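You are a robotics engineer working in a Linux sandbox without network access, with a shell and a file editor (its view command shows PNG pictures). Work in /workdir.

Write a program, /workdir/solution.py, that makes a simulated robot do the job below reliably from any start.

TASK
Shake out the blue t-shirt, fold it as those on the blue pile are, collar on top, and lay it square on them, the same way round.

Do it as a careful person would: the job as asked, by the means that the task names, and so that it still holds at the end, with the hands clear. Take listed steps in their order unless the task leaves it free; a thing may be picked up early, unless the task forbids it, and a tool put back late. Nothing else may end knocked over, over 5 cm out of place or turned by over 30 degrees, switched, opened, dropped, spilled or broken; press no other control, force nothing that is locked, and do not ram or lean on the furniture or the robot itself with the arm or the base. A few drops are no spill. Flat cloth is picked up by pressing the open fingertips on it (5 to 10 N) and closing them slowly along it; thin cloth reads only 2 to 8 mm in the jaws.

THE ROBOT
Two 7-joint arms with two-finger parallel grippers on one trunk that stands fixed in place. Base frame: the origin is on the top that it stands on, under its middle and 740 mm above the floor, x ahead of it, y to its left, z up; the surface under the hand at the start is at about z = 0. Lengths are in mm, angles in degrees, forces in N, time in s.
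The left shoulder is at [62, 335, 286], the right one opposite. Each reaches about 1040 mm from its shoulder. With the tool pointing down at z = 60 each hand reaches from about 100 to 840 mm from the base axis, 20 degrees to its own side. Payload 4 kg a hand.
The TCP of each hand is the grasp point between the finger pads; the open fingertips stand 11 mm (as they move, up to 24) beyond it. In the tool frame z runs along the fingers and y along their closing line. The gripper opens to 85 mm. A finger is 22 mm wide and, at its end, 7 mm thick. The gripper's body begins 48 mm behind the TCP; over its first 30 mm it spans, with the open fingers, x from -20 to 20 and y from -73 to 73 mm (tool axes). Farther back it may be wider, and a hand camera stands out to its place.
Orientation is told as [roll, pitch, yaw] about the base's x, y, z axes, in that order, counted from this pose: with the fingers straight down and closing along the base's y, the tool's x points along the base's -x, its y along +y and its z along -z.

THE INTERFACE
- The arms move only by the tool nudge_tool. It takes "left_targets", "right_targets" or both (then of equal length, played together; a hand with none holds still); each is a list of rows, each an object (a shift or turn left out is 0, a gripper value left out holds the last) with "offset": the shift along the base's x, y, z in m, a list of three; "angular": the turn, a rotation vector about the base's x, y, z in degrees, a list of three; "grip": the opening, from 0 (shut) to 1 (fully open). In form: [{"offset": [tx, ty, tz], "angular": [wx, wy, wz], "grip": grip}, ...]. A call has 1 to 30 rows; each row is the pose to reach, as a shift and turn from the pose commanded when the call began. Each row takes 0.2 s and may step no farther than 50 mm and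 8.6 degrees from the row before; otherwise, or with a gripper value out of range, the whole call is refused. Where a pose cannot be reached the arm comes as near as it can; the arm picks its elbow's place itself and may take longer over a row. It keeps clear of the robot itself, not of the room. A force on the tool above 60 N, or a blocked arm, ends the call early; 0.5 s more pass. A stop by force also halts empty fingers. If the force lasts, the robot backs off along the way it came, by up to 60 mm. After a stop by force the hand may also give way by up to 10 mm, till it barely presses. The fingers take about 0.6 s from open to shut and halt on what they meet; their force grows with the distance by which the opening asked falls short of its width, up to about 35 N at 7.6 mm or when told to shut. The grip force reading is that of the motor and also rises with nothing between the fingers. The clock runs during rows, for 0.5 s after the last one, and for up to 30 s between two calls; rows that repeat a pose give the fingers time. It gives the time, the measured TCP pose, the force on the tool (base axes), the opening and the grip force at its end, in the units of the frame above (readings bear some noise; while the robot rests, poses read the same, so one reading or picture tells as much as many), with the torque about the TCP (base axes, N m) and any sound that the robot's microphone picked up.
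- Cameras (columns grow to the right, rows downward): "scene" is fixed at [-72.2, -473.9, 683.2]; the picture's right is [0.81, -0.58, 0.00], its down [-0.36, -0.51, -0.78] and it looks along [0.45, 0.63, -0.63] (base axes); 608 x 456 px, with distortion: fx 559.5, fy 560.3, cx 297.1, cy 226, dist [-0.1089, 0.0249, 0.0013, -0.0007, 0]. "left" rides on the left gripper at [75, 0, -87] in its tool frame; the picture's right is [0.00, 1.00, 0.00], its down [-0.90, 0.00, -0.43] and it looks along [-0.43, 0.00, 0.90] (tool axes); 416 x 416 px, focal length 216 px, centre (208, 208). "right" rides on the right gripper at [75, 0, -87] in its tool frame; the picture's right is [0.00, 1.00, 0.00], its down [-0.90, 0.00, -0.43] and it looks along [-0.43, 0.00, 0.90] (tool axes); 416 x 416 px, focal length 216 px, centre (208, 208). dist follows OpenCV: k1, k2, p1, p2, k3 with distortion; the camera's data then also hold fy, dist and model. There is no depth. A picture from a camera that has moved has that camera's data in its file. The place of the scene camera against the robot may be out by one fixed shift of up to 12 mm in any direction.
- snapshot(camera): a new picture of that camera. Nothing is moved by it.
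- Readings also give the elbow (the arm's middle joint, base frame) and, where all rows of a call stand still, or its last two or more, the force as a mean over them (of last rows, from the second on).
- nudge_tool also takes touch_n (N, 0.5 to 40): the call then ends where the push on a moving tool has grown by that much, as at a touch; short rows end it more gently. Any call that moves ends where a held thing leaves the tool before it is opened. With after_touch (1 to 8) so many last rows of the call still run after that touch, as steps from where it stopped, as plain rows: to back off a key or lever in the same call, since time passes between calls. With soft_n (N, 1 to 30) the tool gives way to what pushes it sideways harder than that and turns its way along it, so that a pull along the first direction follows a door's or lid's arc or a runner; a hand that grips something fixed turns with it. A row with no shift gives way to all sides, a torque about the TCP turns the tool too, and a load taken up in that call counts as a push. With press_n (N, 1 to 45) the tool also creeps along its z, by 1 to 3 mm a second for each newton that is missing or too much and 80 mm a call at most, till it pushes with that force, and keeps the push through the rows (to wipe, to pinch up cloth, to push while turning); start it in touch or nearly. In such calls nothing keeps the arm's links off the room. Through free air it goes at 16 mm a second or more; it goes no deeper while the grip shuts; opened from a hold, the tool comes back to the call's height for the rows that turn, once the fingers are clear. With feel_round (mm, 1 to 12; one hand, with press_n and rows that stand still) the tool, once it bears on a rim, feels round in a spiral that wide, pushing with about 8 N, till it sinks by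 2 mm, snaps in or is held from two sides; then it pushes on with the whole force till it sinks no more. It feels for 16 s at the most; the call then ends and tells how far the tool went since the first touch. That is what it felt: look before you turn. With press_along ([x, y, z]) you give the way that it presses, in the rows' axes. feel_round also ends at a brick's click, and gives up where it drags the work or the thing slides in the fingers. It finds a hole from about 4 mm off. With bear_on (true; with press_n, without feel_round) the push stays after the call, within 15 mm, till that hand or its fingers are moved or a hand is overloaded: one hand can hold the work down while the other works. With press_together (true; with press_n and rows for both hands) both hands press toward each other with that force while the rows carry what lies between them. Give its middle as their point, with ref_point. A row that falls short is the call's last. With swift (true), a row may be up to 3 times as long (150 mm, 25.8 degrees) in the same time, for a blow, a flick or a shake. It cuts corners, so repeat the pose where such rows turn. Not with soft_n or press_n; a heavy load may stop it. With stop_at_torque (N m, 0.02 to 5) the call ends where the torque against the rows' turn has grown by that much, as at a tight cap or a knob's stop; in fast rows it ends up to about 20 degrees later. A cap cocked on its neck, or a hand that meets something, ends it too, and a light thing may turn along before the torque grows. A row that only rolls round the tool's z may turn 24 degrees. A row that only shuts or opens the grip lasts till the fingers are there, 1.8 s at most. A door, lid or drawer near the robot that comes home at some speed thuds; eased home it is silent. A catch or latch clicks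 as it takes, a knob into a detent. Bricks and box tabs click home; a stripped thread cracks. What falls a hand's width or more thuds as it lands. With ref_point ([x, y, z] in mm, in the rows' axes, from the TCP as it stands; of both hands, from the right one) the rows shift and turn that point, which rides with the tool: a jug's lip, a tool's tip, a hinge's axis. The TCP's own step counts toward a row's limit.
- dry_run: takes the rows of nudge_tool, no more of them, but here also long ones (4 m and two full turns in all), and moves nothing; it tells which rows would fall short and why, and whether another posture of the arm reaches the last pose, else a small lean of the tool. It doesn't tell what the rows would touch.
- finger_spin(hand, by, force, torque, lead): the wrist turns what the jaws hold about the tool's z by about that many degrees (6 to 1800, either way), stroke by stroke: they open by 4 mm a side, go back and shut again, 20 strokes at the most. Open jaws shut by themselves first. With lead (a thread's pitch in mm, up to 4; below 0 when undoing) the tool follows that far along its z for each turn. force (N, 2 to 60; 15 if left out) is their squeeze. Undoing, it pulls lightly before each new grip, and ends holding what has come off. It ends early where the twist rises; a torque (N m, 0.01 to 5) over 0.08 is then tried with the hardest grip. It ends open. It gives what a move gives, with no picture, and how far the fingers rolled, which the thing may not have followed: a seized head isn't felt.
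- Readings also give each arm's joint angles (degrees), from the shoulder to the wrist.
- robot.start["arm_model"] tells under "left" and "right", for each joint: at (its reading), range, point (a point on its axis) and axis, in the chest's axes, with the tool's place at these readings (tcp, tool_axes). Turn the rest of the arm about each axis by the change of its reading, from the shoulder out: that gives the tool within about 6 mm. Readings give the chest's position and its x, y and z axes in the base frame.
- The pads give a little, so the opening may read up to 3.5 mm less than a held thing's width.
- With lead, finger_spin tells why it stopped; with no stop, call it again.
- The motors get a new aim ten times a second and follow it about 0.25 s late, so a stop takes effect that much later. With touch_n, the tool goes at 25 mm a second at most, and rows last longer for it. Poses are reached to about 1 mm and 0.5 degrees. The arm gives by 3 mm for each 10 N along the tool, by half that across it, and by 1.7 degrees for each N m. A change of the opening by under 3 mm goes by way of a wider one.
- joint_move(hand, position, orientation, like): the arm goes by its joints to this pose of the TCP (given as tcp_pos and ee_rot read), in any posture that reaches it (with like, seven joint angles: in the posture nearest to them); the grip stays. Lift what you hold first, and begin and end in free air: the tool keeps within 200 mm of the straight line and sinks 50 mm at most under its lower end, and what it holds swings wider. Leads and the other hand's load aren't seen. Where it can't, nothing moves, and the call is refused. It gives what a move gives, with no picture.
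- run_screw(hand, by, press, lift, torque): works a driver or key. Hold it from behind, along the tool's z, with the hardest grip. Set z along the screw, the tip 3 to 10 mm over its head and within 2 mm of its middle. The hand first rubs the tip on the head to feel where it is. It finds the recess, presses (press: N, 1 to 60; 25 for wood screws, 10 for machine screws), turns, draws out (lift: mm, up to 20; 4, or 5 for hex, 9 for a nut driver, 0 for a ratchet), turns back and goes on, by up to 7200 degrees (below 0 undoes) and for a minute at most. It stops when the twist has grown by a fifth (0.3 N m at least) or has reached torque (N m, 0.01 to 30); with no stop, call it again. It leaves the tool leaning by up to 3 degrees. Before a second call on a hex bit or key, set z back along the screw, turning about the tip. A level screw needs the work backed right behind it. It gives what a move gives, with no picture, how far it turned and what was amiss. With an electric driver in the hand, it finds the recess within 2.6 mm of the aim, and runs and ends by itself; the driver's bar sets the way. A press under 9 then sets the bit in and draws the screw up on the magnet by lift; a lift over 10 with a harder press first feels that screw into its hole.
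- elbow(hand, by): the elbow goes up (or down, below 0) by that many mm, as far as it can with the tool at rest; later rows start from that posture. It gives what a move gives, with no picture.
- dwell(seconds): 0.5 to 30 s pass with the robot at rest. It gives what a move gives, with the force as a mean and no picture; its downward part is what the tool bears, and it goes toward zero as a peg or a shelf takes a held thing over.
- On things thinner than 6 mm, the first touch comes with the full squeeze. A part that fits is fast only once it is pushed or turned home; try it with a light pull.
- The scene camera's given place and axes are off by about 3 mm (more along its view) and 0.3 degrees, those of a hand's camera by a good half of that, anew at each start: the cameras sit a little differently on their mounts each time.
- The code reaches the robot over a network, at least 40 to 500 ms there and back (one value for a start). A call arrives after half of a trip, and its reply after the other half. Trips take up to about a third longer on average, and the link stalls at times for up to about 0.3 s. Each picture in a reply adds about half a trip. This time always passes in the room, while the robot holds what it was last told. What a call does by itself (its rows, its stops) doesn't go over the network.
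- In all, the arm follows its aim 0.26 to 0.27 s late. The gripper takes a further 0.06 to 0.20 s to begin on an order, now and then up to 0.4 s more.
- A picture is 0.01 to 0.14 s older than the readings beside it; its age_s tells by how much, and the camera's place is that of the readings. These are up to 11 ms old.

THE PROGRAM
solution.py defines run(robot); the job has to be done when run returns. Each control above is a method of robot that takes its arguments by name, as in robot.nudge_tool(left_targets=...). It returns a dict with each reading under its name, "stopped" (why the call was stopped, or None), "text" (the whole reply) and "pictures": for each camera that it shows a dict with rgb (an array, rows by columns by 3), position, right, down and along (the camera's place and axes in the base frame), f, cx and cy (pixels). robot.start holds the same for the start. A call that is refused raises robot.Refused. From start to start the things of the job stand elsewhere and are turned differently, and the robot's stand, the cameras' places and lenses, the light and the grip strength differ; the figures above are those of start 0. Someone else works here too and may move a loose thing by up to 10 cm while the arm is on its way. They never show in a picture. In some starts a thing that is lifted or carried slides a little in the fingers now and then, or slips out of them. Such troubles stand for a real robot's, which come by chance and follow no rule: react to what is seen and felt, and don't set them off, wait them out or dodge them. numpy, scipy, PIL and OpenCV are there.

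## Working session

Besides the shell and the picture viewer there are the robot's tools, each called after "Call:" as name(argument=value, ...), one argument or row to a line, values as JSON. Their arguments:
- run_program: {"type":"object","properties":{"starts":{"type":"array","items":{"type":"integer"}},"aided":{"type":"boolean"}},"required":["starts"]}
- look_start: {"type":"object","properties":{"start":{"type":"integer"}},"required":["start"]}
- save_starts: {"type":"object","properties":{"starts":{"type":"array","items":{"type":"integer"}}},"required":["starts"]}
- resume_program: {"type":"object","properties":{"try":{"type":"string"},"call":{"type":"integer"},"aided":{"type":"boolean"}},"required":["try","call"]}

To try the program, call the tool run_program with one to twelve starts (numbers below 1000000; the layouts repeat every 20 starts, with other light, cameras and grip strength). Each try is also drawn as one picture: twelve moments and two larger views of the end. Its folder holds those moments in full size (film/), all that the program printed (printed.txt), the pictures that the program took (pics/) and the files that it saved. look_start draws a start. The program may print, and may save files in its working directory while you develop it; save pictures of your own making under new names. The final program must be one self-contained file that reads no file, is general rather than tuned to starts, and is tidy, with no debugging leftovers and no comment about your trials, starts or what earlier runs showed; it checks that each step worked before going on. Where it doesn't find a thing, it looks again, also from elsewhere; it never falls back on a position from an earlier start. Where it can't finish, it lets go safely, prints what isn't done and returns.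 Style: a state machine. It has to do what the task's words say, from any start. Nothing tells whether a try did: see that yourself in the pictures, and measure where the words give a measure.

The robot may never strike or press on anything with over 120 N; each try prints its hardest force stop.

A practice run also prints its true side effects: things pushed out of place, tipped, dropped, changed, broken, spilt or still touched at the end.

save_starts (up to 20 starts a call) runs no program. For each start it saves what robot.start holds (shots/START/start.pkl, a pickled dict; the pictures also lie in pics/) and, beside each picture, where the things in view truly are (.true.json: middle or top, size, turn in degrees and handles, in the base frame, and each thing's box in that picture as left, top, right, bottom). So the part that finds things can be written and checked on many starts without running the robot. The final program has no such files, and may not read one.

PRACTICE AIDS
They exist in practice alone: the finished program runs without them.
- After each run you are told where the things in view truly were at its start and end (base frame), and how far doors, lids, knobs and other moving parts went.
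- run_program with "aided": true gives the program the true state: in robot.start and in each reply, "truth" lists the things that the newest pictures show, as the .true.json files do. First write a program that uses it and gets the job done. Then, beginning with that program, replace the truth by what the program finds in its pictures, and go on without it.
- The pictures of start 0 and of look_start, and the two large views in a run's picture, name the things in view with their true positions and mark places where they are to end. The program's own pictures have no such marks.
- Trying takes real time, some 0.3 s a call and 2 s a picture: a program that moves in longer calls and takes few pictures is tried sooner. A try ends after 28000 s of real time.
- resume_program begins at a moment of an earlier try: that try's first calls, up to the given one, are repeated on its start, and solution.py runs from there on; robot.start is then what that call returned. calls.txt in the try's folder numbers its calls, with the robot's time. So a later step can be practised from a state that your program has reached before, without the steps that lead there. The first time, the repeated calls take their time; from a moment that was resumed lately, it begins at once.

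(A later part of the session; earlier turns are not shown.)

```bash
cd /workdir; sed -n '421,$p' src/p3_task.py; cat dev/e1.py dev/v4.py dev/hook.py dev/show.py
```

```text
        return self.hang_and_drag

    def hang_and_drag(self):
        """Shake the shirt from one hand and draw it out on the table, so that its lowest point trails."""
        arms, hand = self.arms, self.hands.holder
        x, edge = arms.wall - 200, self.pile_edge()
        first, last = (edge + 70, edge + 560) if hand == 'left' else (edge + 530, edge + 60)
        start, yaw = arms.pose[hand], SIDE[hand] * 45
        clear = np.r_[np.clip(start[0], 190, x + 60), start[1], max(start[2], 170), start[5]]
        if length(arms.pose[other(hand)] - parked(other(hand))) > 20:
            arms.travel({other(hand): parked(other(hand))})
        self.hands.follow({hand: spot} for spot in np.linspace(clear, [x, first, 535, yaw], 4))
        self.hands.shake([hand])
        self.hands.follow({hand: spot} for spot in np.linspace([x, first, 480, yaw], [x, last, 16, yaw], 5))
        self.hands.check_hold([hand])
        self.drags += 1
        return self.take_tail

    def take_tail(self):
        """Pinch the trailing tip with the free hand."""
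        holder = self.hands.holder
        hand, held = other(holder), self.arms.pose[holder][:2]
        if not self.look([hand], (0, np.clip(held[1] + SIDE[hand] * 420, -200, 300) - SIDE[hand] * 175)):
            raise Mishap('the shirt is not in view')
        reach = np.linalg.norm(self.shape.edge - held, axis=1)
        far = self.shape.edge[np.argmax(reach)]
        tips = [c for c in self.shape.corners() if length(c[0] - held) > reach.max() - 45]
        tips = sorted(tips, key=lambda c: 0.5 * c[2] - length(c[0] - held)) + [(far, unit(held - far), 180)]
        grips = [Grip(place + (TIP_BITE + 5 * self.retries) * inward, perp(inward), height=5) for place, inward, _ in tips]
        holds = (self.hands.plan([{hand: grip}], play=(-30, 30, 90)) for grip in grips if self.off_pile(grip.spot))
        hold = next(filter(None, holds), None)
        if not hold:
            raise Mishap('the trailing tip is out of reach')
        self.hands.pinch(hold)
        if self.drags >= 4 or (self.drags >= 2 and reach.max() > 390):
            self.hands.holder = None
            return self.spread
        self.hands.holder = hand
        self.hands.stroke_out([holder], np.zeros(2))
        return self.hang_and_drag

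    def spread(self):
        """Stretch the shirt between two of its corners, shake it and lay it down."""
        arms, hands = self.arms, self.hands
        spots, yaws = ({hand: arms.pose[hand][part] for hand in HANDS} for part in (slice(2), 5))
        turn = 90 - line_heading(spots)
        turned = {hand: SIDE[hand] * np.clip(SIDE[hand] * (yaws[hand] + turn), 10, 200) for hand in HANDS}
        middle = np.array([arms.wall - 250, self.pile_edge() + 290])

        def hang(width):
            return pair(middle, 90, width, 440, turned)
        hands.follow(lift_way(spots, yaws, hang(max(length(spots['left'] - spots['right']) - 10, 210))))
        width = hands.stretch(hang(530)) - 14
        hands.follow([hang(width)])
        hands.shake(HANDS)
        hanging, nearest = (405, 92) if width < 380 else (322, 170)
        tail = np.array([arms.wall - 65 - hanging, middle[1]])
        hands.draw(Lay(tail, X_AXIS, 90, hanging, min(tail[0] - nearest, DRAG)).way(width, turned))
        hands.stroke_out(HANDS, 0.3 * X_AXIS)
        self.held, self.down = ('hem', X_AXIS) if 230 < width < 286 else ('corners', None)
        return self.survey

    def take_corners(self):
        self.hands.pinch(self.hold)
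        return self.spread

    def plan_next_corner(self):
        """Plan to hold the corner that hung lowest and the more pointed end of the edge that was held."""
        shape = self.shape
        corners = shape.corners(115)
        if not corners:
            return False
        place, inward, _ = min(corners, key=lambda c: c[0][0] + c[2] / 2)
        low = Grip(place + TIP_BITE * inward, perp(inward))
        tips = [(shape.outermost(sign * Y_AXIS), -sign * Y_AXIS) for sign in (1, -1)]
        for tip, inward in sorted(tips, key=lambda t: (np.linalg.norm(shape.edge - t[0], axis=1) < 110).sum()):
            end = Grip(tip + TIP_BITE * inward, perp(inward))
            if self.off_pile(end.spot) and end.spot[0] > low.spot[0] + 90:
                grips = dict(zip(HANDS, sorted((low, end), key=lambda grip: -grip.spot[1])))
                self.hold = self.hands.plan([grips], play=(-30, 30))
                if self.hold:
                    return True
        return False

    # -------- laying it out flat

    def lays_for(self, end, sideways):
        """The ways to lay the shirt out from one end, each with the place at which it is shaken."""
        wall, edge = self.arms.wall, self.pile_edge()
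        if sideways:
            x, y = min(wall - 215, 370), edge + 50
            middle = np.array([x, y + HEM[1] / 2])
            return [(Lay(np.array([x, y + HEM[1]]), -Y_AXIS, 180, end.hanging, DRAG), middle),
                    (Lay(np.array([x, y]), Y_AXIS, 0, end.hanging, DRAG), middle)]
        collar, y = (min(wall, 650) - HEM[1] + 33) / 2, max(edge + 260, 30)
        if end.name == 'hem':
            lay = Lay(np.array([collar, y]), X_AXIS, 90, end.hanging, min(collar - 70, DRAG))
        else:
            hem = collar + HEM[1]
            lay = Lay(np.array([hem, y]), -X_AXIS, 90, end.hanging, min(wall - 40 - hem, DRAG))
        return [(lay, np.array([wall - 210, y]))]

    def plan_lay_out(self, ends):
        """Plan to lay the shirt face down. Where the hands would cross for that, it first turns by a quarter."""
        left_sign = -1 if self.face_up() else 1
        for end, sideways in itertools.product(ends, (False, True)):
            holds = [EndHold(end, -left_sign if sideways else left_sign, *lay) for lay in self.lays_for(end, sideways)]
            for hold in sorted(holds, key=lambda hold: abs(line_heading(hold.spots) - hold.lay.angle)):
                if abs(line_heading(hold.spots) - 90) < 115 and all(map(self.off_pile, hold.spots.values())):
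                    self.end_hold, self.hold = hold, self.hands.plan([hold.grips], hold.whole_way, (-25, 25))
                    if self.hold:
                        return True
        return False

    def lay_out(self):
        """Lift the shirt by one end, stretch and shake it, and draw it out flat."""
        hands, plan, yaws = self.hands, self.end_hold, self.hold.yaws
        hands.pinch(self.hold)
        hands.follow(plan.lift(yaws))
        width = hands.stretch(plan.hang(plan.width + 30, yaws)) - 12
        hands.follow([plan.hang(width, yaws)])
        hands.shake(HANDS)
        hands.draw(plan.draw(width, yaws))
        hands.stroke_out(HANDS, plan.lay.ahead)
        self.held, self.down = plan.end, plan.lay.ahead * (1 if plan.end == 'hem' else -1)
        return self.survey

    # -------- folding

    def take_to_fold(self, hold):
        if not hold:
            raise Mishap('the arms have no room for the fold')
        self.hands.pinch(hold)
        return hold

    def see_fold(self):
        if not self.find_shirt():
            raise Mishap('the shirt is not in view')

    def plan_side_fold(self, sign):
        body = self.body
        outward = sign * body.across
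        tip = self.shape.outermost(unit(outward - 0.15 * body.down), body.place([sign * 200, 110]), 110)
        sleeve = Grip(tip - BITE * outward + 4 * body.down, outward, True)
        hem = Grip(self.shape.end_corners(body.down)[sign] - (BITE - 5) * outward - 10 * body.down, outward, True)
        point = body.place([sign * SIDE_FOLD, 0])
        return self.hands.plan([{hand: sleeve, other(hand): hem} for hand in HANDS],
                               lambda grips, yaws: fold_way(grips, yaws, point, outward, 20, 40), (-25, 25))

    def fold_side(self):
        """Fold one side, with its sleeve, onto the back."""
        sign = -1 if self.folded else 1
        self.arms.move(self.take_to_fold(self.plan_side_fold(sign)).onward, stride=25)
        self.hands.check_hold()
        self.hands.slip_out()
        self.see_fold()
        self.folded.append(sign)
        self.body = match_body(self.shape, self.body.down, self.folded)
        spans = self.body.own(self.shape.edge)[:, 0]
        if self.body.error > 7 or any((sign * spans).max() > SIDE_FOLD + 24 for sign in self.folded):
            print('The side fold is not neat.')
            return self.choose
        return self.fold_in_half if len(self.folded) == 2 else self.fold_side

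    def half_fold_way(self, grips, yaws, wider=0.0):
        body = self.body
        way = fold_way(grips, yaws, body.place([0, HALF_FOLD]), body.down, 28, 0)
        return [{hand: (*(spot[:2] + SIDE[hand] * body.across * wider / 2), *spot[2:]) for hand, spot in spots.items()}
                for spots in way]

    def plan_half_fold(self, corners):
        body = self.body

        def grip(sign, inset, slant):
            return Grip(corners[sign] - inset * body.down - 20 * sign * body.across,
                        direction(heading(body.down) + sign * slant), True, 8, 38, tilt=8, turns=(200, 360))
        holds = (self.hands.plan([{hand: grip(SIDE[hand], inset, slant) for hand in HANDS}], self.half_fold_way)
                 for inset in (20, 32) for slant in (45, 55, 35))
        return next(filter(None, holds), None)

    def fold_in_half(self):
        """Fold the hem over to the collar, holding it taut by its two corners."""
        body, hands = self.body, self.hands
        hold = self.take_to_fold(self.plan_half_fold(self.shape.end_corners(body.down)))
        self.arms.move(hold.onward[:1], stride=25)
        width = length(hold.grips['left'].spot - hold.grips['right'].spot)
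        wider = hands.stretch(self.half_fold_way(hold.grips, hold.yaws, 34)[0]) - width - 6
        hands.follow(self.half_fold_way(hold.grips, hold.yaws, wider)[1:], stride=25)
        hands.check_hold()
        hands.stroke_out(HANDS, -0.5 * body.down)
        self.see_fold()
        (left, near), (right, far) = (end(body.own(self.shape.edge), axis=0) for end in (np.min, np.max))
        if not -30 < near < 18 or abs(far - HALF_FOLD - 3) > 22 or right - left > FOLDED[1] + 40:
            print('The fold across is not neat.')
            return self.choose
        return self.place

    # -------- onto the pile

    def place(self):
        """Carry the folded shirt by its fold, and draw it onto the pile from the collar's end."""
        pile, body, bite = self.pile, self.body, 34.0
        us, vs = body.own(self.shape.edge).T
        sides = {hand: SIDE[hand] * ((SIDE[hand] * us[vs > vs.max() - 70]).max() - 20) for hand in HANDS}
        fold = np.mean([vs[np.abs(us - side) < 8].max() for side in sides.values()])
        grips = {hand: Grip(body.place([side, fold - bite]), body.down, True, height=16, jaws=48, tilt=7)
                 for hand, side in sides.items()}
        spots = {hand: grip.spot for hand, grip in grips.items()}
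        width, hanging = length(spots['left'] - spots['right']), fold - bite
        ahead = -direction(pile.angle)
        tail = pile.centre - ahead * fold / 2

        def way(_, yaws):
            turned = {hand: yaws[hand] + wrap(pile.angle + 90 - line_heading(spots)) for hand in HANDS}
            lift = [{hand: (*(spots[hand] - body.down * on), up, yaws[hand]) for hand in HANDS}
                    for on, up in ((20, 90), (70, 190), (90, PILE_TOP + hanging + 40))]
            return lift + [pair(tail + ahead * on, pile.angle + 90, width, PILE_TOP + up, turned, ahead * lean)
                           for on, up, lean in ((-20, hanging + 40, 0), (-20, hanging - 22, 0), (25, hanging - 30, 0),
                                                (90, 115, 5), (hanging - 25, 55, 10), (hanging, 24, 15))]
        hold = self.hands.plan([grips], way, (-25, 25))
        if not hold:
            raise Mishap('the arms have no room to carry the shirt')
        self.hands.pinch(hold)
        self.placings += 1
        self.arms.move(hold.onward[:4], stride=30)
        self.hands.check_hold()
        self.arms.move(hold.onward[4:], stride=22)
        self.hands.slip_out()
        return self.check

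    def check(self):
        """See whether the shirt lies on the pile as it should."""
        pile = self.pile
        self.top = top = Plan(self.pictures(HANDS, (20, -120)), PILE_TOP + 16)
        stacks = [s for s in find_stacks(top) if length(s.centre - pile.centre) < 60]
        heap = Shape(top.cloth() & paint(pile.outline(90)))
        overhang = -min(cv2.pointPolygonTest(pile.outline().astype(np.float32), tuple(p), True) for p in heap.edge)
        if not stacks:
            self.undone = 'the shirt does not lie on the pile with its collar and print on top'
        elif length(stacks[0].centre - pile.centre) > 22 or abs(wrap(stacks[0].angle - pile.angle)) > 8 or overhang > 30:
            self.undone = 'the shirt does not lie square on the pile'
        else:
            self.undone = None
        return self.take_back if self.undone and self.placings < MOST_PLACINGS else None

    def take_back(self):
        """Lift the shirt off the pile, to fold it anew."""
        print(f'To be done again: {self.undone}.')
        spot = self.pile.centre - direction(self.pile.angle) * 40
        hold = self.hands.plan([{'right': Grip(spot, Y_AXIS, height=PILE_TOP + 25, jaws=50)}], play=(-45, 45, 90))
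        if not hold:
            return None
        self.hands.pinch(hold)
        self.hands.holder, self.drags = 'right', 0
        self.hands.follow([{'right': (*spot, 400, hold.yaws['right'])}])
        return self.hang_and_drag

    def recover(self):
        """Get the hands free and up again; one that still has a good hold of the shirt keeps it."""
        arms, hands = self.arms, self.hands
        self.held = self.down = None
        self.rounds += 0.5
        self.retries += 1
        holding = [hand for hand in HANDS if arms.holds(hand) and (hand == hands.holder or arms.pose[hand][2] > 120)]
        hands.holder = holding[0] if holding and self.retries < 3 else None
        hands.release([hand for hand in HANDS if hand != hands.holder])
        if hands.holder:
            self.drags = min(self.drags, 1)
            return self.hang_and_drag
        return self.prepare


def run(robot):
    Job(robot).run()

LIMIT=1e9; MISHAPS=0
SHOT_STATES=('fold_in_half','place')
exec_V=None
def variant(): note('VARIANT',K,V)
def resume(job):
    if V.get('at','half')=='half':
        job.find_shirt(); job.folded=[1,-1]; job.body=match_body(job.shape,X_AXIS,job.folded); job.prepare=job.fold_in_half
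    job.placings=5
def place(self):
        pile, body, bite = self.pile, self.body, V['bite']
        us, vs = body.own(self.shape.edge).T
        sides = {hand: SIDE[hand] * ((SIDE[hand] * us[vs > vs.max() - 70]).max() - V.get('side',20)) for hand in HANDS}
        folds=[vs[np.abs(us - side) < 8].max() for side in sides.values()]
        fold = np.mean(folds); note('FOLDS',np.round(folds),sides)
        grips = {hand: Grip(body.place([side, fold - bite]), body.down, True, height=12, jaws=V['jaws'], tilt=V['tilt'], turns=V['turns'])
                 for hand, side in sides.items()}
        if V['top']:
            for g in grips.values(): g.start=g.spot.copy()
        spots = {hand: grip.spot for hand, grip in grips.items()}
        total=fold+V['mig']
        width, hanging = length(spots['left'] - spots['right']), total - V['stub']
        ahead = -direction(pile.angle)
        tail = pile.centre - ahead * total / 2

        def way(_, yaws):
            turned = {hand: yaws[hand] + wrap(pile.angle + 90 - line_heading(spots)) for hand in HANDS}
            lift = [{hand: (*(spots[hand] - body.down * on), up, yaws[hand]) for hand in HANDS}
                    for on, up in ((20, 90), (70, 190), (90, PILE_TOP + hanging + 30))]
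            return lift + [pair(tail + ahead * on, pile.angle + 90, width, PILE_TOP + up, turned, ahead * lean)
                           for on, up, lean in ((-V['pre'], hanging + 30, 0), (-V['pre'], hanging - 4, 0), (25, hanging - 18, 0),
                                                (0.48*hanging, 0.66*hanging, 5), (hanging - 25, 55, 10), (hanging, 20, 15))]
        hold = self.hands.plan([grips], way, (-25, 25))
        self.hands.pinch(hold)
        self.placings += 1
        self.arms.move(hold.onward[:4], stride=30)
        self.hands.check_hold()
        self.arms.move(hold.onward[4:], stride=22)
        self.hands.slip_out()
        return self.check
Job.place=place

LIMIT=520; MISHAPS=5
SHOT_STATES=('fold_in_half','place')
def variant():
    note('VARIANT',K,time.ctime())

# ======== development hook
import time, os, pickle, functools, traceback
def note(*a):
    with open('log.txt','a') as fh: print(*a,file=fh)
K=int(os.getcwd().split('start')[-1].split('_')[0]) if 'start' in os.getcwd() else 0
CUR={'state':'','n':0,'k':0,'w':time.time(),'cpu':time.process_time(),'job':None}
class Spy:
    def __init__(s,r): s.r=r; s.start=r.start; s.Refused=r.Refused
    def __getattr__(s,name):
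        def call(**kw):
            cpu=time.process_time()-CUR['cpu']; w=time.time()
            try: l=getattr(s.r,name)(**kw)
            except s.Refused as e:
                note('REFUSED',name,e); raise
            CUR['n']+=1; CUR['cpu']=time.process_time()
            if name=='snapshot': return l
            if l.get('t',0)>LIMIT: raise SystemExit
            if name=='dry_run': note('   dry',l['text'][:600]); return l
            f=lambda v:' '.join(f'{a:.0f}' for a in v)
            n=len(kw.get('left_targets',kw.get('right_targets',[])))
            o=f"{CUR['n']} [{CUR['state']}] {name[:5]}{n}{''.join(k[0].upper() for k in ('press_n','touch_n','swift') if k in kw)} t={l['t']} w={time.time()-w:.0f} c={cpu:.1f}"
            for h in HANDS:
                o+=f" | {h[0].upper()} {f(l[h+'_tcp_pos'])} r {f(l[h+'_ee_rot'])} F {f(l[h+'_force'])} o={l[h+'_opening']} q {f(l[h+'_joint angles'])}"
            extra=[x for x in l['text'].split('\n') if x and not x.startswith(('t:','left_','right_','chest','stopped')) and 'joints allow' not in x]
            note(o+(' STOP '+l['stopped'][:130] if l['stopped'] else '')+''.join('\n   !! '+x[:300] for x in extra))
            return l
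        return call
def wrapm(cls,name,before=None,after=None):
    f=getattr(cls,name)
    @functools.wraps(f)
    def g(s,*a,**k):
        if before: before(s,*a,**k)
        try: r=f(s,*a,**k)
        except Mishap as e: note('MISHAP in',name,e) if not hasattr(e,'n') else 0; e.n=1; raise
        if after: after(s,r,*a,**k)
        return r
    setattr(cls,name,g)
def flush_pic():
    if 'im' in CUR: cv2.imwrite(f"o{CUR['k']}.png",CUR['im'])
def label(t):
    if 'im' in CUR:
        CUR['row']+=1; cv2.putText(CUR['im'],t,(112,22+14*CUR['row']+40),0,.42,(0,0,255),1); flush_pic()
def after_pictures(s,r,*a,**k):
    CUR['k']+=1; CUR['row']=0; placed=CUR['state']=='check'
    pickle.dump(dict(pictures=r,pose=s.arms.pose,done='placed' if placed else s.held,down=s.down,state=CUR['state'],holder=s.hands.holder,wall=s.arms.wall,n=CUR['n'],pile=s.pile and (s.pile.centre,s.pile.angle)),open(f"look{CUR['k']}.pkl",'wb'))
    CUR['im']=canvas(Plan(r,58 if placed else 3)); flush_pic()
def after_look(s,r,*a,**k):
    if s.pile: poly(CUR['im'],s.pile.outline(),(0,255,0))
    note('LOOK',CUR['k'],'call',CUR['n'],'wall',s.arms.wall,'pile',s.pile and (s.pile.centre.round(),round(s.pile.angle,1)),'area',s.shape and s.shape.area)
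    flush_pic()
def after_check(s,r):
    st=find_stacks(s.top); poly(CUR['im'],s.pile.outline(),(0,255,0)); flush_pic()
    heap=Shape(s.top.cloth()&paint(s.pile.outline(90)))
    over=-min(cv2.pointPolygonTest(s.pile.outline().astype(np.float32),tuple(p),True) for p in heap.edge)
    note('LOOK',CUR['k'],'call',CUR['n'],'CHECK',[((t.centre-s.pile.centre).round().tolist(),round(t.angle-s.pile.angle,1)) for t in st],'over',round(over),s.undone)
def before_pinch(s,hold):
    note('PINCH cost',round(hold.cost,1),{h:p.round().tolist() for h,p in hold.down.items()})
    if 'im' in CUR:
        for h,g in hold.grips.items():
            d=direction(hold.down[h][5]+90)
            poly(CUR['im'],[g.start-d*g.jaws/2,g.start+d*g.jaws/2],(0,255,255) if h=='left' else (255,0,255),False)
        flush_pic()
def entering(name):
    def f(s,*a,**k):
        CUR['state']=name; note('==',name,*([s.end_hold.end,s.end_hold.lay.angle] if name=='lay_out' else []))
        if name not in('survey','choose'): label(name)
    return f
def shots(*cams):
    def f(s,*a,**k):
        if CUR['state'] in SHOT_STATES:
            for c in cams: s.arms.robot.snapshot(camera=c)
    return f
def after_match(s,r,*a):
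    note('MATCH',len(s.rim),round(s.error,1),'short',round(float(s.shortfall()),1),s.origin.round(),round(heading(s.down),1))
    if 'im' in CUR and s.error<(3.7 if len(s.rim)<50 else 10):
        for p in s.place(s.rim): cv2.circle(CUR['im'],px(p),1,(0,255,255),-1)
        label(f'match {s.error:.1f}')
wrapm(Match,'__init__',after=after_match); wrapm(Job,'pictures',after=after_pictures); wrapm(Job,'check',after=after_check)
wrapm(Job,'look',after=after_look); wrapm(Hands,'pinch',before_pinch)
wrapm(Hands,'check_hold',after=shots('scene'))
wrapm(Hands,'slip_out',before=shots('left','right'))
def count(s):
    CUR['m']=CUR.get('m',0)+1
    if CUR['m']>MISHAPS: raise SystemExit
wrapm(Job,'recover',count)
for _n in 'prepare survey choose pick_up hang_and_drag take_tail take_corners spread lay_out fold_side fold_in_half place check take_back recover'.split(): wrapm(Job,_n,entering(_n))
def run(robot):
    variant()
    job=Job(Spy(robot)); CUR['job']=job
    try:
        if 'resume' in globals(): resume(job)
        job.run()
    except SystemExit: note('LIMIT')
    except Exception:
        note(traceback.format_exc()); raise
def px(p):
    return int(round(GRID_X.shape[1]-1-(p[1]-ORIGIN[1])/CELL)), int(round(GRID_X.shape[0]-1-(p[0]-ORIGIN[0])/CELL))
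def canvas(plan):
    im=plan.rgb[::-1,::-1,::-1].astype(np.float32)
    g=200/max(60,np.percentile(im.max(2)[plan.seen[::-1,::-1]],80))
    return np.clip(255*(im*g/255)**.8,0,255).astype(np.uint8).copy()
def poly(im,P,c,closed=True): cv2.polylines(im,[np.array([px(p) for p in P])],closed,c,1,cv2.LINE_AA)
```

```bash
cd /workdir; ls runs; ls runs/014_start50 | head -50; cat dev/sum.sh; cat dev/big.py; grep -h "CHECK\|^== " runs/014_start5[046]/log.txt | tr '\n' ';' | cut -c1-3000
```

```text
002_start1
003_start18
004_start17
004_start18
004_start5
005_start0
005_start1
005_start12
005_start13
005_start2
005_start3
005_start4
005_start5
005_start6
005_start7
005_start8
005_start9
006_start20
006_start21
006_start22
006_start23
006_start24
006_start25
006_start26
006_start27
006_start28
006_start29
006_start32
006_start33
007_start26
008_start28
009_start20
009_start24
009_start25
009_start26
009_start28
009_start33
010_start41
010_start42
010_start43
010_start44
010_start47
010_start49
011_start47
012_start47
013_start47
014_start50
014_start51
014_start54
014_start55
014_start56
014_start59
015_start56
calls.txt
film
film.png
log.txt
look1.pkl
look10.pkl
look11.pkl
look12.pkl
look13.pkl
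look14.pkl
look15.pkl
look16.pkl
look17.pkl
look18.pkl
look19.pkl
look2.pkl
look20.pkl
look21.pkl
look22.pkl
look23.pkl
look24.pkl
look25.pkl
look26.pkl
look27.pkl
look28.pkl
look29.pkl
look3.pkl
look30.pkl
look31.pkl
look32.pkl
look33.pkl
look34.pkl
look35.pkl
look4.pkl
look5.pkl
look6.pkl
look7.pkl
look8.pkl
look9.pkl
o1.png
o10.png
o11.png
o12.png
o13.png
o14.png
o15.png
o16.png
o17.png
o18.png
o19.png
#!/bin/bash
for d in runs/$1_start*; do echo "--- $d  $(grep -E '^[0-9]+ ' $d/log.txt | tail -1 | grep -oE 't=[0-9.]+')"; grep -E "^(VARIANT|LOOK|MATCH|== [^sc]|== sp|== check|MISHAP|LIMIT|Traceback|REFUSED|NOTE)" $d/log.txt | sed -E 's/wall.*area/a/; s/LOOK ([0-9]+) call/\nL\1 c/; s/(MISHAP.{70}).*/\1/; s/== /→/' | tr '\n' '|' | sed 's/||/\n/g'; echo; done
import sys,pickle,cv2,numpy as np,os
# big.py out cols run_start:k ...   high-resolution top views of looks
def top(pics,z=3,res=0.8,x0=20,x1=640,y0=-330,y1=450):
    X,Y=np.meshgrid(np.arange(x1,x0,-res),np.arange(y1,y0,-res),indexing='ij')
    out=np.zeros(X.shape+(3,),np.uint8); near=np.full(X.shape,1e9)
    for p in pics:
        d=np.stack([X,Y,0*X+z],-1)-np.array(p['position'])
        a=d@np.array(p['along']); c=(d@np.array(p['right']))/a*p['f']+p['cx']-.5; r=(d@np.array(p['down']))/a*p['f']+p['cy']-.5
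        im=cv2.remap(p['rgb'],c.astype('f4'),r.astype('f4'),cv2.INTER_CUBIC)
        dist=np.hypot(d[...,0],d[...,1])+1e3*((c<0)|(c>415)|(r<0)|(r>300))
        out[dist<near]=im[dist<near]; near=np.minimum(near,dist)
    im=out[...,::-1].astype('f4'); g=215/max(60,np.percentile(im.max(2),80))
    im=np.clip(255*(im*g/255)**.7,0,255).astype('u1').copy()
    for x in range(100,x1,100):
        for y in range(-400,y1,100): cv2.drawMarker(im,(int((y1-y)/res),int((x1-x)/res)),(0,0,255) if y else (0,255,0),cv2.MARKER_CROSS,5)
    return im
if __name__=='__main__':
    out,cols=sys.argv[1],int(sys.argv[2]); ims=[]
    for a in sys.argv[3:]:
        d,k=a.split(':'); L=pickle.load(open(f'runs/{d}/look{k}.pkl','rb'))
        im=top(L["pictures"],z=58 if L["done"]=="placed" else 3,res=max(0.8,780*cols/1960),**(dict(y0=-560,y1=220) if L["done"]=="placed" else {})); cv2.putText(im,a,(4,16),0,.55,(0,0,255),1); ims.append(im)
    rows=[np.hstack(ims[i:i+cols]) for i in range(0,len(ims),cols)]; w=rows[0].shape[1]
    cv2.imwrite(out,np.vstack([np.pad(r,((0,0),(0,w-r.shape[1]),(0,0))) for r in rows]),[cv2.IMWRITE_JPEG_QUALITY,90])
== prepare;== survey;== choose;== pick_up;== hang_and_drag;== take_tail;== hang_and_drag;== take_tail;== spread;== survey;== choose;== take_corners;== spread;== survey;== choose;== lay_out shoulders 90;== survey;== choose;== fold_side;== fold_side;== fold_in_half;== place;== check;LOOK 10 call 101 CHECK [([27.0, -19.0], -10.3)] over 16 the shirt does not lie square on the pile;== take_back;== recover;== prepare;== survey;== check;LOOK 15 call 128 CHECK [([26.0, -22.0], -9.6)] over 16 the shirt does not lie square on the pile;== take_back;== recover;== prepare;== survey;== check;LOOK 20 call 155 CHECK [([26.0, -22.0], -9.6)] over 16 the shirt does not lie square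 on the pile;== take_back;== recover;== prepare;== survey;== check;LOOK 25 call 182 CHECK [([26.0, -22.0], -9.4)] over 16 the shirt does not lie square on the pile;== take_back;== recover;== prepare;== survey;== check;LOOK 30 call 209 CHECK [([26.0, -21.0], -9.4)] over 17 the shirt does not lie square on the pile;== take_back;== recover;== prepare;== survey;== check;LOOK 35 call 236 CHECK [([26.0, -22.0], -9.5)] over 17 the shirt does not lie square on the pile;== take_back;== recover;== prepare;== survey;== choose;== pick_up;== hang_and_drag;== take_tail;== hang_and_drag;== take_tail;== recover;== hang_and_drag;== take_tail;== spread;== survey;== choose;== take_corners;== spread;== survey;== choose;== lay_out shoulders 90;== survey;== choose;== lay_out hem 90;== survey;== choose;== lay_out shoulders 90;== survey;== choose;== fold_side;== fold_side;== fold_in_half;== place;== check;LOOK 13 call 143 CHECK [([29.0, 19.0], 1.7)] over 13 the shirt does not lie square on the pile;== take_back;== hang_and_drag;== take_tail;== hang_and_drag;== take_tail;== spread;== survey;== choose;== pick_up;== hang_and_drag;== take_tail;== prepare;== survey;== choose;== pick_up;== hang_and_drag;== take_tail;== hang_and_drag;== take_tail;== spread;== survey;== choose;== take_corners;== spread;== survey;== choose;== lay_out shoulders 90;== survey;== choose;== fold_side;== fold_side;== fold_in_half;== place;== check;LOOK 10 call 100 CHECK [([34.0, -37.0], -12.5)] over 19 the shirt does not lie square on the pile;== take_back;== recover;== prepare;== survey;== check;LOOK 15 call 125 CHECK [([34.0, -37.0], -12.1)] over 19 the shirt does not lie square on the pile;== take_back;== recover;== prepare;== survey;== check;LOOK 20 call 148 CHECK [([33.0, -37.0], -12.2)] over 19 the shirt does not lie square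 on the pile;== take_back;== recover;== prepare;== survey;== check;LOOK 25 call 171 CHECK [([33.0, -37.0], -12.3)] over 19 the shirt does not lie square on the pile;== take_back;== recover;== prepare;== survey;== check;LOOK 30 call 194 CHECK [([33.0, -37.0], -12.6)] over 19 the shirt does not lie square on the pile;== take_back;== recover;== prepare;== survey;== check;LOOK 35 call 217 CHECK [([33.0, -37.0], -11.9)] over 19 the shirt does not lie square on the pile;== take_back;== recover;
```

View /workdir/start0/pics/000_scene.png

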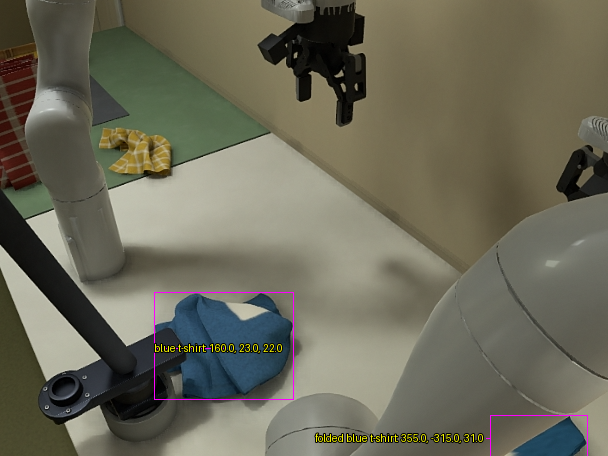

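```bash
cd /workdir; python dev/big.py /tmp/a.jpg 3 014_start50:9 014_start54:12 014_start56:9 014_start50:10 014_start54:13 014_start56:10; grep -A12 "== place" runs/014_start54/log.txt | cut -c1-260; grep -A12 "== place" runs/014_start56/log.txt | cut -c1-260
```

```text
== place
PINCH cost 20.0 {'left': [338.0, 86.0, 16.0, 7.0, 21.0, 90.0], 'right': [338.0, -62.0, 16.0, 7.0, -21.0, -90.0]}
132 [place] nudge17 t=384.6 w=8 c=1.0 | L 338 99 44 r 7 21 91 F -0 0 0 o=48.3 q 8 37 -18 127 -37 20 103 | R 340 -68 41 r -8 21 -92 F -1 0 0 o=48.1 q 12 38 -18 124 -36 19 98
133 [place] nudge11P t=387.4 w=33 c=0.0 | L 316 99 33 r 7 21 91 F 1 -1 5 o=7.1 q 5 39 -23 131 -39 12 105 | R 317 -67 32 r -7 21 -92 F 2 0 5 o=8.8 q 10 40 -23 128 -38 13 99
135 [place] nudge27 t=393.9 w=83 c=0.0 | L 525 -276 274 r 1 30 92 F 0 -0 -1 o=7.1 q 41 54 -10 36 -13 70 45 | R 526 -437 278 r 10 9 -88 F -1 -0 -1 o=7.9 q 4 22 37 90 -28 70 131
137 [place] nudge16 t=397.9 w=66 c=0.0 | L 334 -275 88 r 1 30 91 F 1 1 1 o=7.1 q 50 48 -15 88 -15 20 44 | R 331 -441 88 r 11 10 -88 F 0 0 1 o=7.9 q -20 22 22 137 -49 30 176
140 [place] nudge10 t=401.1 w=32 c=0.0 | L 333 -257 221 r 1 30 91 F -0 0 -1 o=30.0 q 51 34 -10 84 -16 37 42 | R 323 -447 227 r 11 10 -88 F 0 -0 -0 o=30.3 q -13 1 27 124 -18 55 142
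== check
141 [check] nudge14 t=404.5 w=3 c=0.0 | L 315 56 480 r -0 -0 0 F 0 1 -0 o=85.1 q 30 11 -22 63 4 106 129 | R 315 -294 479 r -0 0 0 F -0 -0 0 o=85.2 q 13 -6 4 81 1 106 172
LOOK 13 call 143 CHECK [([29.0, 19.0], 1.7)] over 13 the shirt does not lie square on the pile
== take_back
PINCH cost 0.6 {'right': [364.0, -356.0, 67.0, 0.0, 0.0, -180.0]}
144 [take_back] nudge23 t=410.8 w=6 c=0.5 | L 381 439 368 r -0 0 44 F -0 1 1 o=50.2 q -9 3 11 92 -1 85 156 | R 358 -350 231 r 0 0 -159 F 0 -1 0 o=50.0 q -0 4 4 118 -0 58 25
== place
PINCH cost 15.0 {'left': [344.0, 189.0, 16.0, 9.0, 20.0, 85.0], 'right': [330.0, 32.0, 16.0, 5.0, -22.0, -95.0]}
87 [place] nudge17 t=250.7 w=7 c=1.0 | L 349 198 42 r 7 21 86 F -0 -0 0 o=48.5 q 8 35 5 128 -46 34 133 | R 329 23 40 r -7 21 -96 F 0 0 -0 o=48.2 q 38 38 -1 119 -56 23 98
88 [place] nudge11P t=253.6 w=48 c=0.0 | L 325 200 32 r 7 21 86 F 1 0 5 o=7.0 q 5 36 1 132 -50 28 138 | R 307 27 31 r -7 21 -96 F 2 1 6 o=6.9 q 36 39 -8 122 -62 16 103
90 [place] nudge27 t=260.9 w=156 c=0.0 | L 519 -171 272 r 1 20 92 F 0 -0 -1 o=4.3 q 39 44 -4 50 -12 72 49 | R 524 -348 269 r 0 19 -88 F 0 1 -1 o=6.3 q 13 30 45 84 -37 86 128
92 [place] nudge16 t=265.9 w=116 c=0.0 | L 328 -180 86 r -9 20 91 F 0 1 1 o=4.0 q 64 38 4 103 -10 17 35 | R 337 -351 90 r 1 20 -88 F 1 -0 0 o=6.7 q 6 29 41 132 -49 50 166
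95 [place] nudge10 t=269.7 w=34 c=0.0 | L 323 -167 225 r -10 21 90 F -0 1 0 o=30.3 q 68 24 9 97 -8 37 33 | R 338 -365 224 r 1 20 -88 F -0 0 0 o=29.7 q 16 10 50 120 -26 68 140
== check
96 [check] nudge14 t=273.4 w=2 c=0.0 | L 313 55 476 r 0 -0 -0 F -0 -1 1 o=85.4 q 45 10 -3 64 1 106 132 | R 315 -294 481 r 0 -0 0 F 0 -0 -0 o=85.0 q 44 -8 29 81 4 106 166
99 [check] nudge3 t=275.3 w=1 c=0.0 | L 313 55 476 r 0 -0 -0 F 0 -1 0 o=85.4 q 45 10 -3 64 1 106 132 | R 239 -251 423 r -0 -0 0 F 0 -0 1 o=85.0 q 46 -17 14 99 4 98 148
100 [check] joint0 t=277.6 w=2 c=0.0 | L 313 55 476 r 0 -0 -0 F 0 0 1 o=85.4 q 45 10 -3 64 1 106 132 | R 241 -250 423 r -0 0 0 F -1 1 0 o=85.0 q 17 -16 -5 98 -1 98 159
LOOK 10 call 100 CHECK [([34.0, -37.0], -12.5)] over 19 the shirt does not lie square on the pile
== take_back
```

View /tmp/a.jpg

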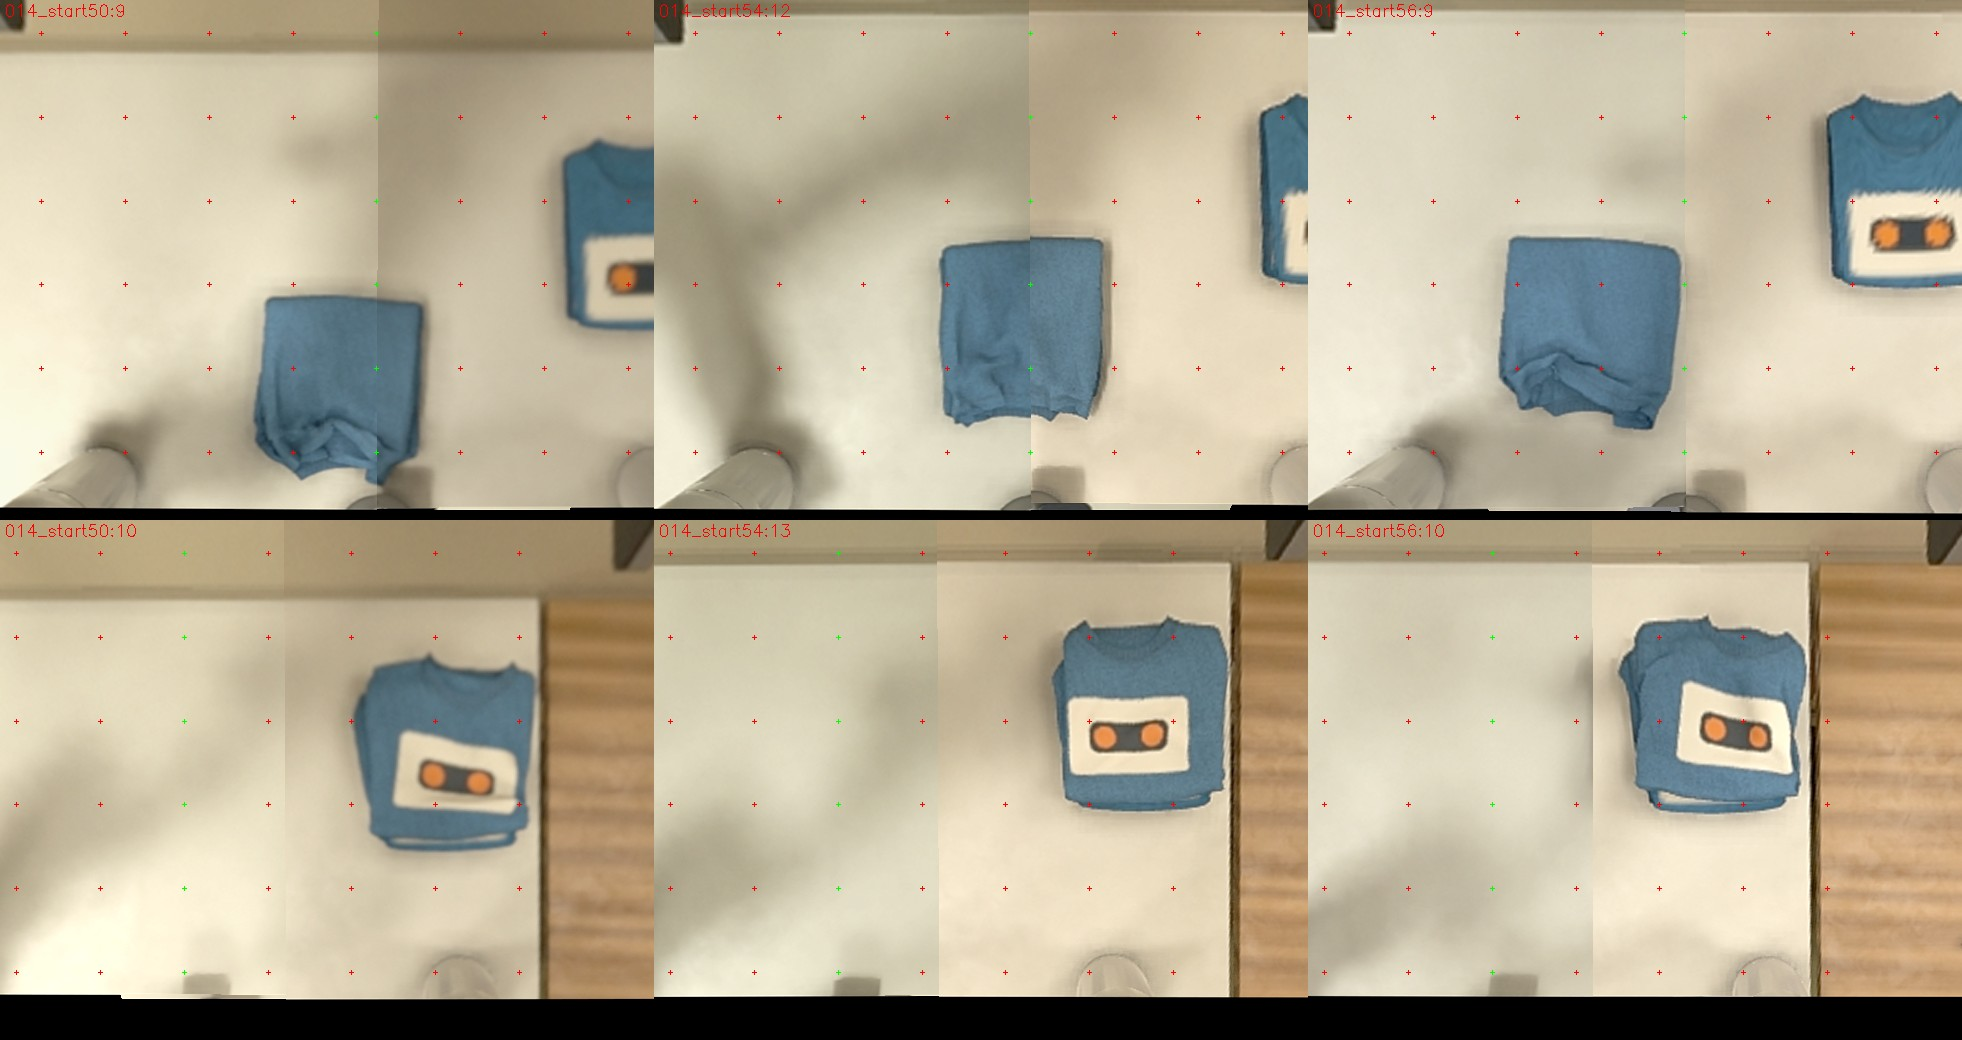

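```bash
cd /workdir; ls -t dev | head -40; cat dev/fakes.sh; cat dev/fake.py | head -120; cat dev/t3.py 2>/dev/null | head -60
```

```text
cur.py
mke.sh
e1.py
hook.py
tab.py
tile.py
t5.py
t4.py
half.py
fake.py
pol.py
v4.py
rec2.py
t3.py
col.py
post.py
q.sh
sum.sh
v3.py
fakes.sh
show.py
rec_try.py
big.py
v2.py
collar_try.py
hangs.py
grid.py
v1.py
v0.py
t1.py
t2.py
zoom.py
e3.py
lib.py
e2.py
kin.py
geo.py
mont.py
#!/bin/bash
cd /workdir; rm -rf fake; 
for px in 305 355 405; do for py in -265 -365; do echo $px $py 1 up 0 242; echo $px $py -1 up 1 190; done; done | xargs -P2 -L1 python dev/fake.py > /tmp/fake.out 2>&1
for d in fake/*; do echo "$d: $(grep -E '^(== [^sc]|== sp|MISHAP|Trace|   tight|PINCH)' $d/log.txt | sed -E 's/== //; s/PINCH cost ([0-9.]+).*/(\1)/; s/(tight -?[0-9]+).*/\1/' | tr '\n' ' ' | cut -c1-420)"; done; sort /tmp/fake.out | uniq -c
import sys,os,shutil,numpy as np,cv2
sys.path.insert(0,'/workdir/dev')
import kin
from scipy.spatial.transform import Rotation as R
px_,py_=float(sys.argv[1]),float(sys.argv[2]); mirror=int(sys.argv[3]); 
d=f'/workdir/fake/f{int(px_)}_{int(-py_)}_{mirror}_{sys.argv[4]}_start{sys.argv[5]}'; shutil.rmtree(d,ignore_errors=True); os.makedirs(d); os.chdir(d)
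exec(open('/workdir/solution.py').read())
HALF=np.array([[0,12],[30,10],[51,0],[135,44],[242,120],[185,198],[153,182],HEM]); OUTLINE=np.vstack([HALF,HALF[:0:-1]*[-1,1]])
class Ref(Exception): pass
class Fake:
    Refused=Ref
    def __init__(s):
        s.p={'left':np.array([368.,79,328]),'right':np.array([min(495,px_+120),-301,278.])}; s.q={h:R.identity() for h in HANDS}; s.o={h:85. for h in HANDS}; s.t=0
        s.j={h:np.array(kin.M[h]['at'],float) for h in HANDS}
        s.polys=[np.array([[-100,-60],[20,-100],[100,50],[-80,100]])+[px_-200,80]]; s.face=False; s.lays=0; s.top=None
        s.start=s.reply()
    def reply(s,stopped=None):
        r={'t':round(s.t,1),'stopped':stopped,'text':''}
        for h in HANDS:
            r[h+'_tcp_pos']=s.p[h].tolist(); r[h+'_ee_rot']=s.q[h].as_euler('xyz',degrees=True).tolist(); r[h+'_force']=[0,0,0]; r[h+'_opening']=round(max(s.o[h],4),1); r[h+'_joint angles']=[0,0,-20,90,0,90,100]
        return r
    def nudge_tool(s,swift=False,touch_n=None,**k):
        stop=None
        T={h:k[h+'_targets'] for h in HANDS if h+'_targets' in k}; n=len(next(iter(T.values()))); assert 1<=n<=30
        p0={h:s.p[h].copy() for h in T}; q0=dict(s.q); m=3 if swift else 1
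        for i in range(n):
            for h in T:
                r=T[h][i]; p=p0[h]+1000*np.array(r['offset']); q=R.from_rotvec(r['angular'],degrees=True)*q0[h]
                assert np.linalg.norm(p-s.p[h])<=50*m and np.degrees((q*s.q[h].inv()).magnitude())<=8.6*m,(i,p,s.p[h])
                s.p[h]=p; s.q[h]=q
                if 'grip' in r: assert 0<=r['grip']<=1; s.o[h]=r['grip']*85
            s.t+=.2
            if touch_n and CUR['state']=='lay_out' and np.linalg.norm(s.p['left']-s.p['right'])>CUR['job'].end_hold.width+8: stop='changed by as much as was asked'; break
            if touch_n and CUR['state']=='spread' and np.linalg.norm(s.p['left']-s.p['right'])>455: stop='changed by as much as was asked'; break
        s.t+=.5
        return s.reply(stop)
    def snapshot(s,camera):
        if camera=='scene': return {}
        h=camera; A=s.q[h].as_matrix()@TOOL_AT_HOME; job=CUR['job']; st=CUR['state']; last=getattr(s,'st',None)
        c=dict(position=s.p[h]+A@[75,0,-87],right=A@[0,1,0],down=A@[-.903,0,-.43],along=A@[-.43,0,.903],f=216.,cx=208.,cy=208.)
        im=np.full((416,416,3),(200,195,180),np.uint8)
        def fill(P,z,col):
            D=np.c_[P,np.full(len(P),z)]-c['position']; w=np.maximum(D@c['along'],20)
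            cv2.fillPoly(im,[np.round(8*np.c_[207.5+216*D@c['right']/w,207.5+216*D@c['down']/w]).astype(np.int32)],col,cv2.LINE_AA,3)
        def prt(mid,ang,z):
            fill(rectangle(mid,ang,(90,142)),z,(220,210,180))
            for k in (1,-1): fill(mid+k*28*direction(ang+90)+15*direction(np.arange(0,360,20)).T,z,(210,100,30))
        W=px_+220; fill(np.array([[W,-900],[W,900],[2000,900],[2000,-900]]),0,(130,115,80))
        B=(50,95,135); fill(rectangle(np.array([px_,py_]),1,FOLDED),39,B); prt(np.array([px_-50,py_]),1,39)
        for P in s.polys: fill(P,3,B)
        if s.face: prt(s.face[0],s.face[1],3)
        c['rgb']=im; return {'pictures':{h:c}}
F=Fake()
def clipped(sign,n,d):
    P=resample(OUTLINE,400); k=P@n-d; Q=P[sign*k>=0]; return Q
UP=sys.argv[4]=='up'
def diag():
    a,b=np.array([px_+160,py_+610.]),np.array([px_+160,py_+140.]); a,b=(a,b)[::mirror]; H=HEM-[10,10]; S=np.array([-190.,85]); t=unit(S-H); n=perp(t); e=unit(b-a)
    f=lambda Q:a+np.outer((Q-H)@t,e)+np.outer(np.abs((Q-H)@n),[-1,0])
    F.polys=[f(Q) for Q in (clipped(k,n,H@n) for k in (1,-1))]
    P=f(np.array([[0,150.],[0,140]])); F.face=UP and (P[0],heading(P[1]-P[0])); F.up=UP; F.down=unit(P[0]-P[1])
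def flat(Q):
    F.polys=[F.o_+Q@np.array([perp(F.down),F.down])]; F.face=F.up and (F.o_+155*F.down,heading(F.down))
def laid(job):
    E=job.end_hold; L=E.lay; line=E.spots['left']-E.spots['right']
    s0=np.sign(line@perp(F.down))*(-1 if F.up else 1)
    F.down=L.ahead*(1 if E.end=='hem' else -1); F.o_=L.tail-(0 if E.end=='hem' else 400*F.down)
    F.up=np.sign(direction(L.angle)@perp(F.down))!=s0
    Q=resample(OUTLINE,400); Q[:,0]=np.clip(Q[:,0],-SLV,SLV); flat(Q)
    if E.end=='shoulders': F.polys[0]+=np.random.default_rng(1).normal(size=2)*3; job.flat_lays=-5*(job.flat_lays<=0)
    else: job.flat_lays=2
SLV=float(sys.argv[6]) if len(sys.argv)>6 else 242
diag()
def ev(name):
    def f(job,r,*a):
        if name=='hang_and_drag':
            p=job.arms.pose[job.hands.holder][:2]; k=SIDE[job.hands.holder]; F.face=False
            F.polys=[p+np.array([[0,0],[60,-200*k],[40,-400*k],[0,-450*k],[-50,-380*k],[-50,-200*k]])]
        if name=='spread': diag()
        if name=='lay_out': laid(job)
        if name=='slip_out':
            job=CUR['job']; st=CUR['state']
            if st=='fold_side':
                Q=resample(OUTLINE,400); Q[:,0]=np.clip(Q[:,0],-SLV,SLV)
                for k in (1,-1)[:len(job.folded)+1]: Q[:,0]=k*np.minimum(k*Q[:,0],91)
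                flat(Q)
            if st=='fold_in_half': F.polys=[rectangle(F.o_+[105,0],0,(210,178))]
            if st=='place': F.polys=[]
    return f
for n in ('hang_and_drag','spread','lay_out'): wrapm(Job,n,after=ev(n))
wrapm(Hands,'slip_out',after=ev('slip_out')); wrapm(Hands,'stroke_out',after=ev('slip_out'))
_ext=Route.extend
def ext(s,way):
    r=_ext(s,way)
    if r.room<8: note('   tight',round(r.room),[{h:p.round().tolist() for h,p in st.items()} for st in r.steps])
    return r
Route.extend=ext
run(F)

import time
def run(robot):
    A=Arms(robot); A.wall=525
    def say(t,h): print(t,h,A.pose[h].round(),np.round(A.reply[h+'_joint angles']),'t',A.reply['t'],time.ctime()[11:19],flush=True)
    def jm(h,pose,like):
        try: A.read(robot.joint_move(hand=h,position=tcp(pose).tolist(),orientation=orientation(pose).as_euler('xyz',degrees=True).tolist(),like=like)); say('jm',h); return True
        except robot.Refused as e: print('refused',e); return False
    def go(h,p,t):
        try: A.travel({h:p,other(h):parked(other(h))})
        except Mishap as e: print(e)
        say(t,h)
    for h,q5 in (('left',170),('right',-170),('right',170),('left',-170)):
        k=SIDE[h]; P=np.array([335.,-60*k,150,-16,24*k,0]); look=np.array([295.,175*k,455,0,0,0])
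        go(h,P,'low')
        q=np.array(A.reply[h+'_joint angles']); q[4],q[5],q[6]=q5,-q[5],wrap(q[6]+180)
        jm(h,P,q.tolist())
        go(h,look,'look')
        go(h,P,'low')
        easy=[45*k,18,-14,123,0,12,140]
        if not (q5<0 and jm(h,P,easy)):
            A.read(robot.elbow(hand=h,by=300)); say('elbow',h)
            jm(h,P,easy)
        go(h,look,'look')
```

```bash
cd /workdir; cat dev/t5.py; cat dev/half.py | head -50; grep -v "^$" runs/013_start47/printed.txt | head -40
```

```text
LIMIT=520; MISHAPS=5
SHOT_STATES=()
def variant(): pass
def resume(job):
    A=job.arms; A.wall=525
    note('start',{h:(A.pose[h].round().tolist(),A.reply[h+'_joint angles']) for h in HANDS})
    job.recover(); job.prepare()
    try: job.pictures(HANDS,(0,0))
    except Mishap as e:
        job.recover(); job.prepare(); job.pictures(HANDS,(0,0))
    raise SystemExit
import sys,itertools
exec(''.join(open(f'src/{f}.py').read() for f in ('p0_head','p1_motion','p2_vision','p3_task')))
sys.path.insert(0,'dev'); import kin
class R:
    start={h+k:v for h in HANDS for k,v in (('_tcp_pos',np.array([295,SIDE[h]*175,478.])),('_ee_rot',[0,0,0]))}
class Stop(Exception): pass
def show(hold,wall,v):
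    if not hold: return 'NONE'
    steps=[hold.down]+hold.onward
    if v:
        Q={h:kin.path(h,[(tcp(p),orientation(p)) for p in [np.array([295,SIDE[h]*175,455,0,0,0.]),steps[0][h]+[0,0,110,0,0,0]]+[s[h] for s in steps]],[20,-3,-20,78,0,105,145],n=12)[2:] for h in HANDS}
        for i,s in enumerate(steps):
            B={h:arm_balls(h,s[h][None],wall) for h in HANDS}
            print('   ',*(f"{s[h].round().astype(int).tolist()} r{B[h][1][0]:.0f} s{B[h][2][0]:.1f} q{Q[h][i][0].round().astype(int).tolist()}{'!' if Q[h][i][1]>.01 else ''}" for h in HANDS),'gap',round(float(gaps(B['left'][0],B['right'][0])[0,0])))
    return f"{hold.cost:.0f}/{hold.yaws['left']:.0f}"
def case(wall,x,y,a,py=-265,v=False):
    J=Job(R); J.arms.wall=wall; J.pile=Stack(np.array([wall-220.,py]),1.)
    d=direction(a); o=np.array([x,y])-400*d; ax=np.array([perp(d),d])
    J.shape=Shape(paint(o+np.array([[0,12],[51,0],[90,20],[90,402],[-90,402],[-90,20],[-51,0]])@ax)); J.body=match_body(J.shape,d,[1,-1])
    out=[]
    def grab(hold): out.append(show(hold,wall,v)); raise Stop
    J.turn_over=grab; J.hands.pinch=grab
    try: J.fold_in_half()
    except Stop: pass
    J.shape=Shape(paint(o+np.array([[0,12],[51,0],[90,20],[90,213],[-90,213],[-90,20],[-51,0]])@ax))
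    try: J.place()
    except Stop: pass
    except Mishap: out.append('NOPLACE')
    return out
if __name__=='__main__':
    case(525,498,85,0,v=True); case(625,548,85,0,v=True)
    for wall,xs in ((525,(470,485,498,510)),(575,(490,525,550)),(625,(510,550,580))):
        for x in xs: print(wall,x,[ ' '.join(case(wall,x,y,a,py)) for y,py in ((30,-365),(95,-265)) for a in (-7,0,7)])
```

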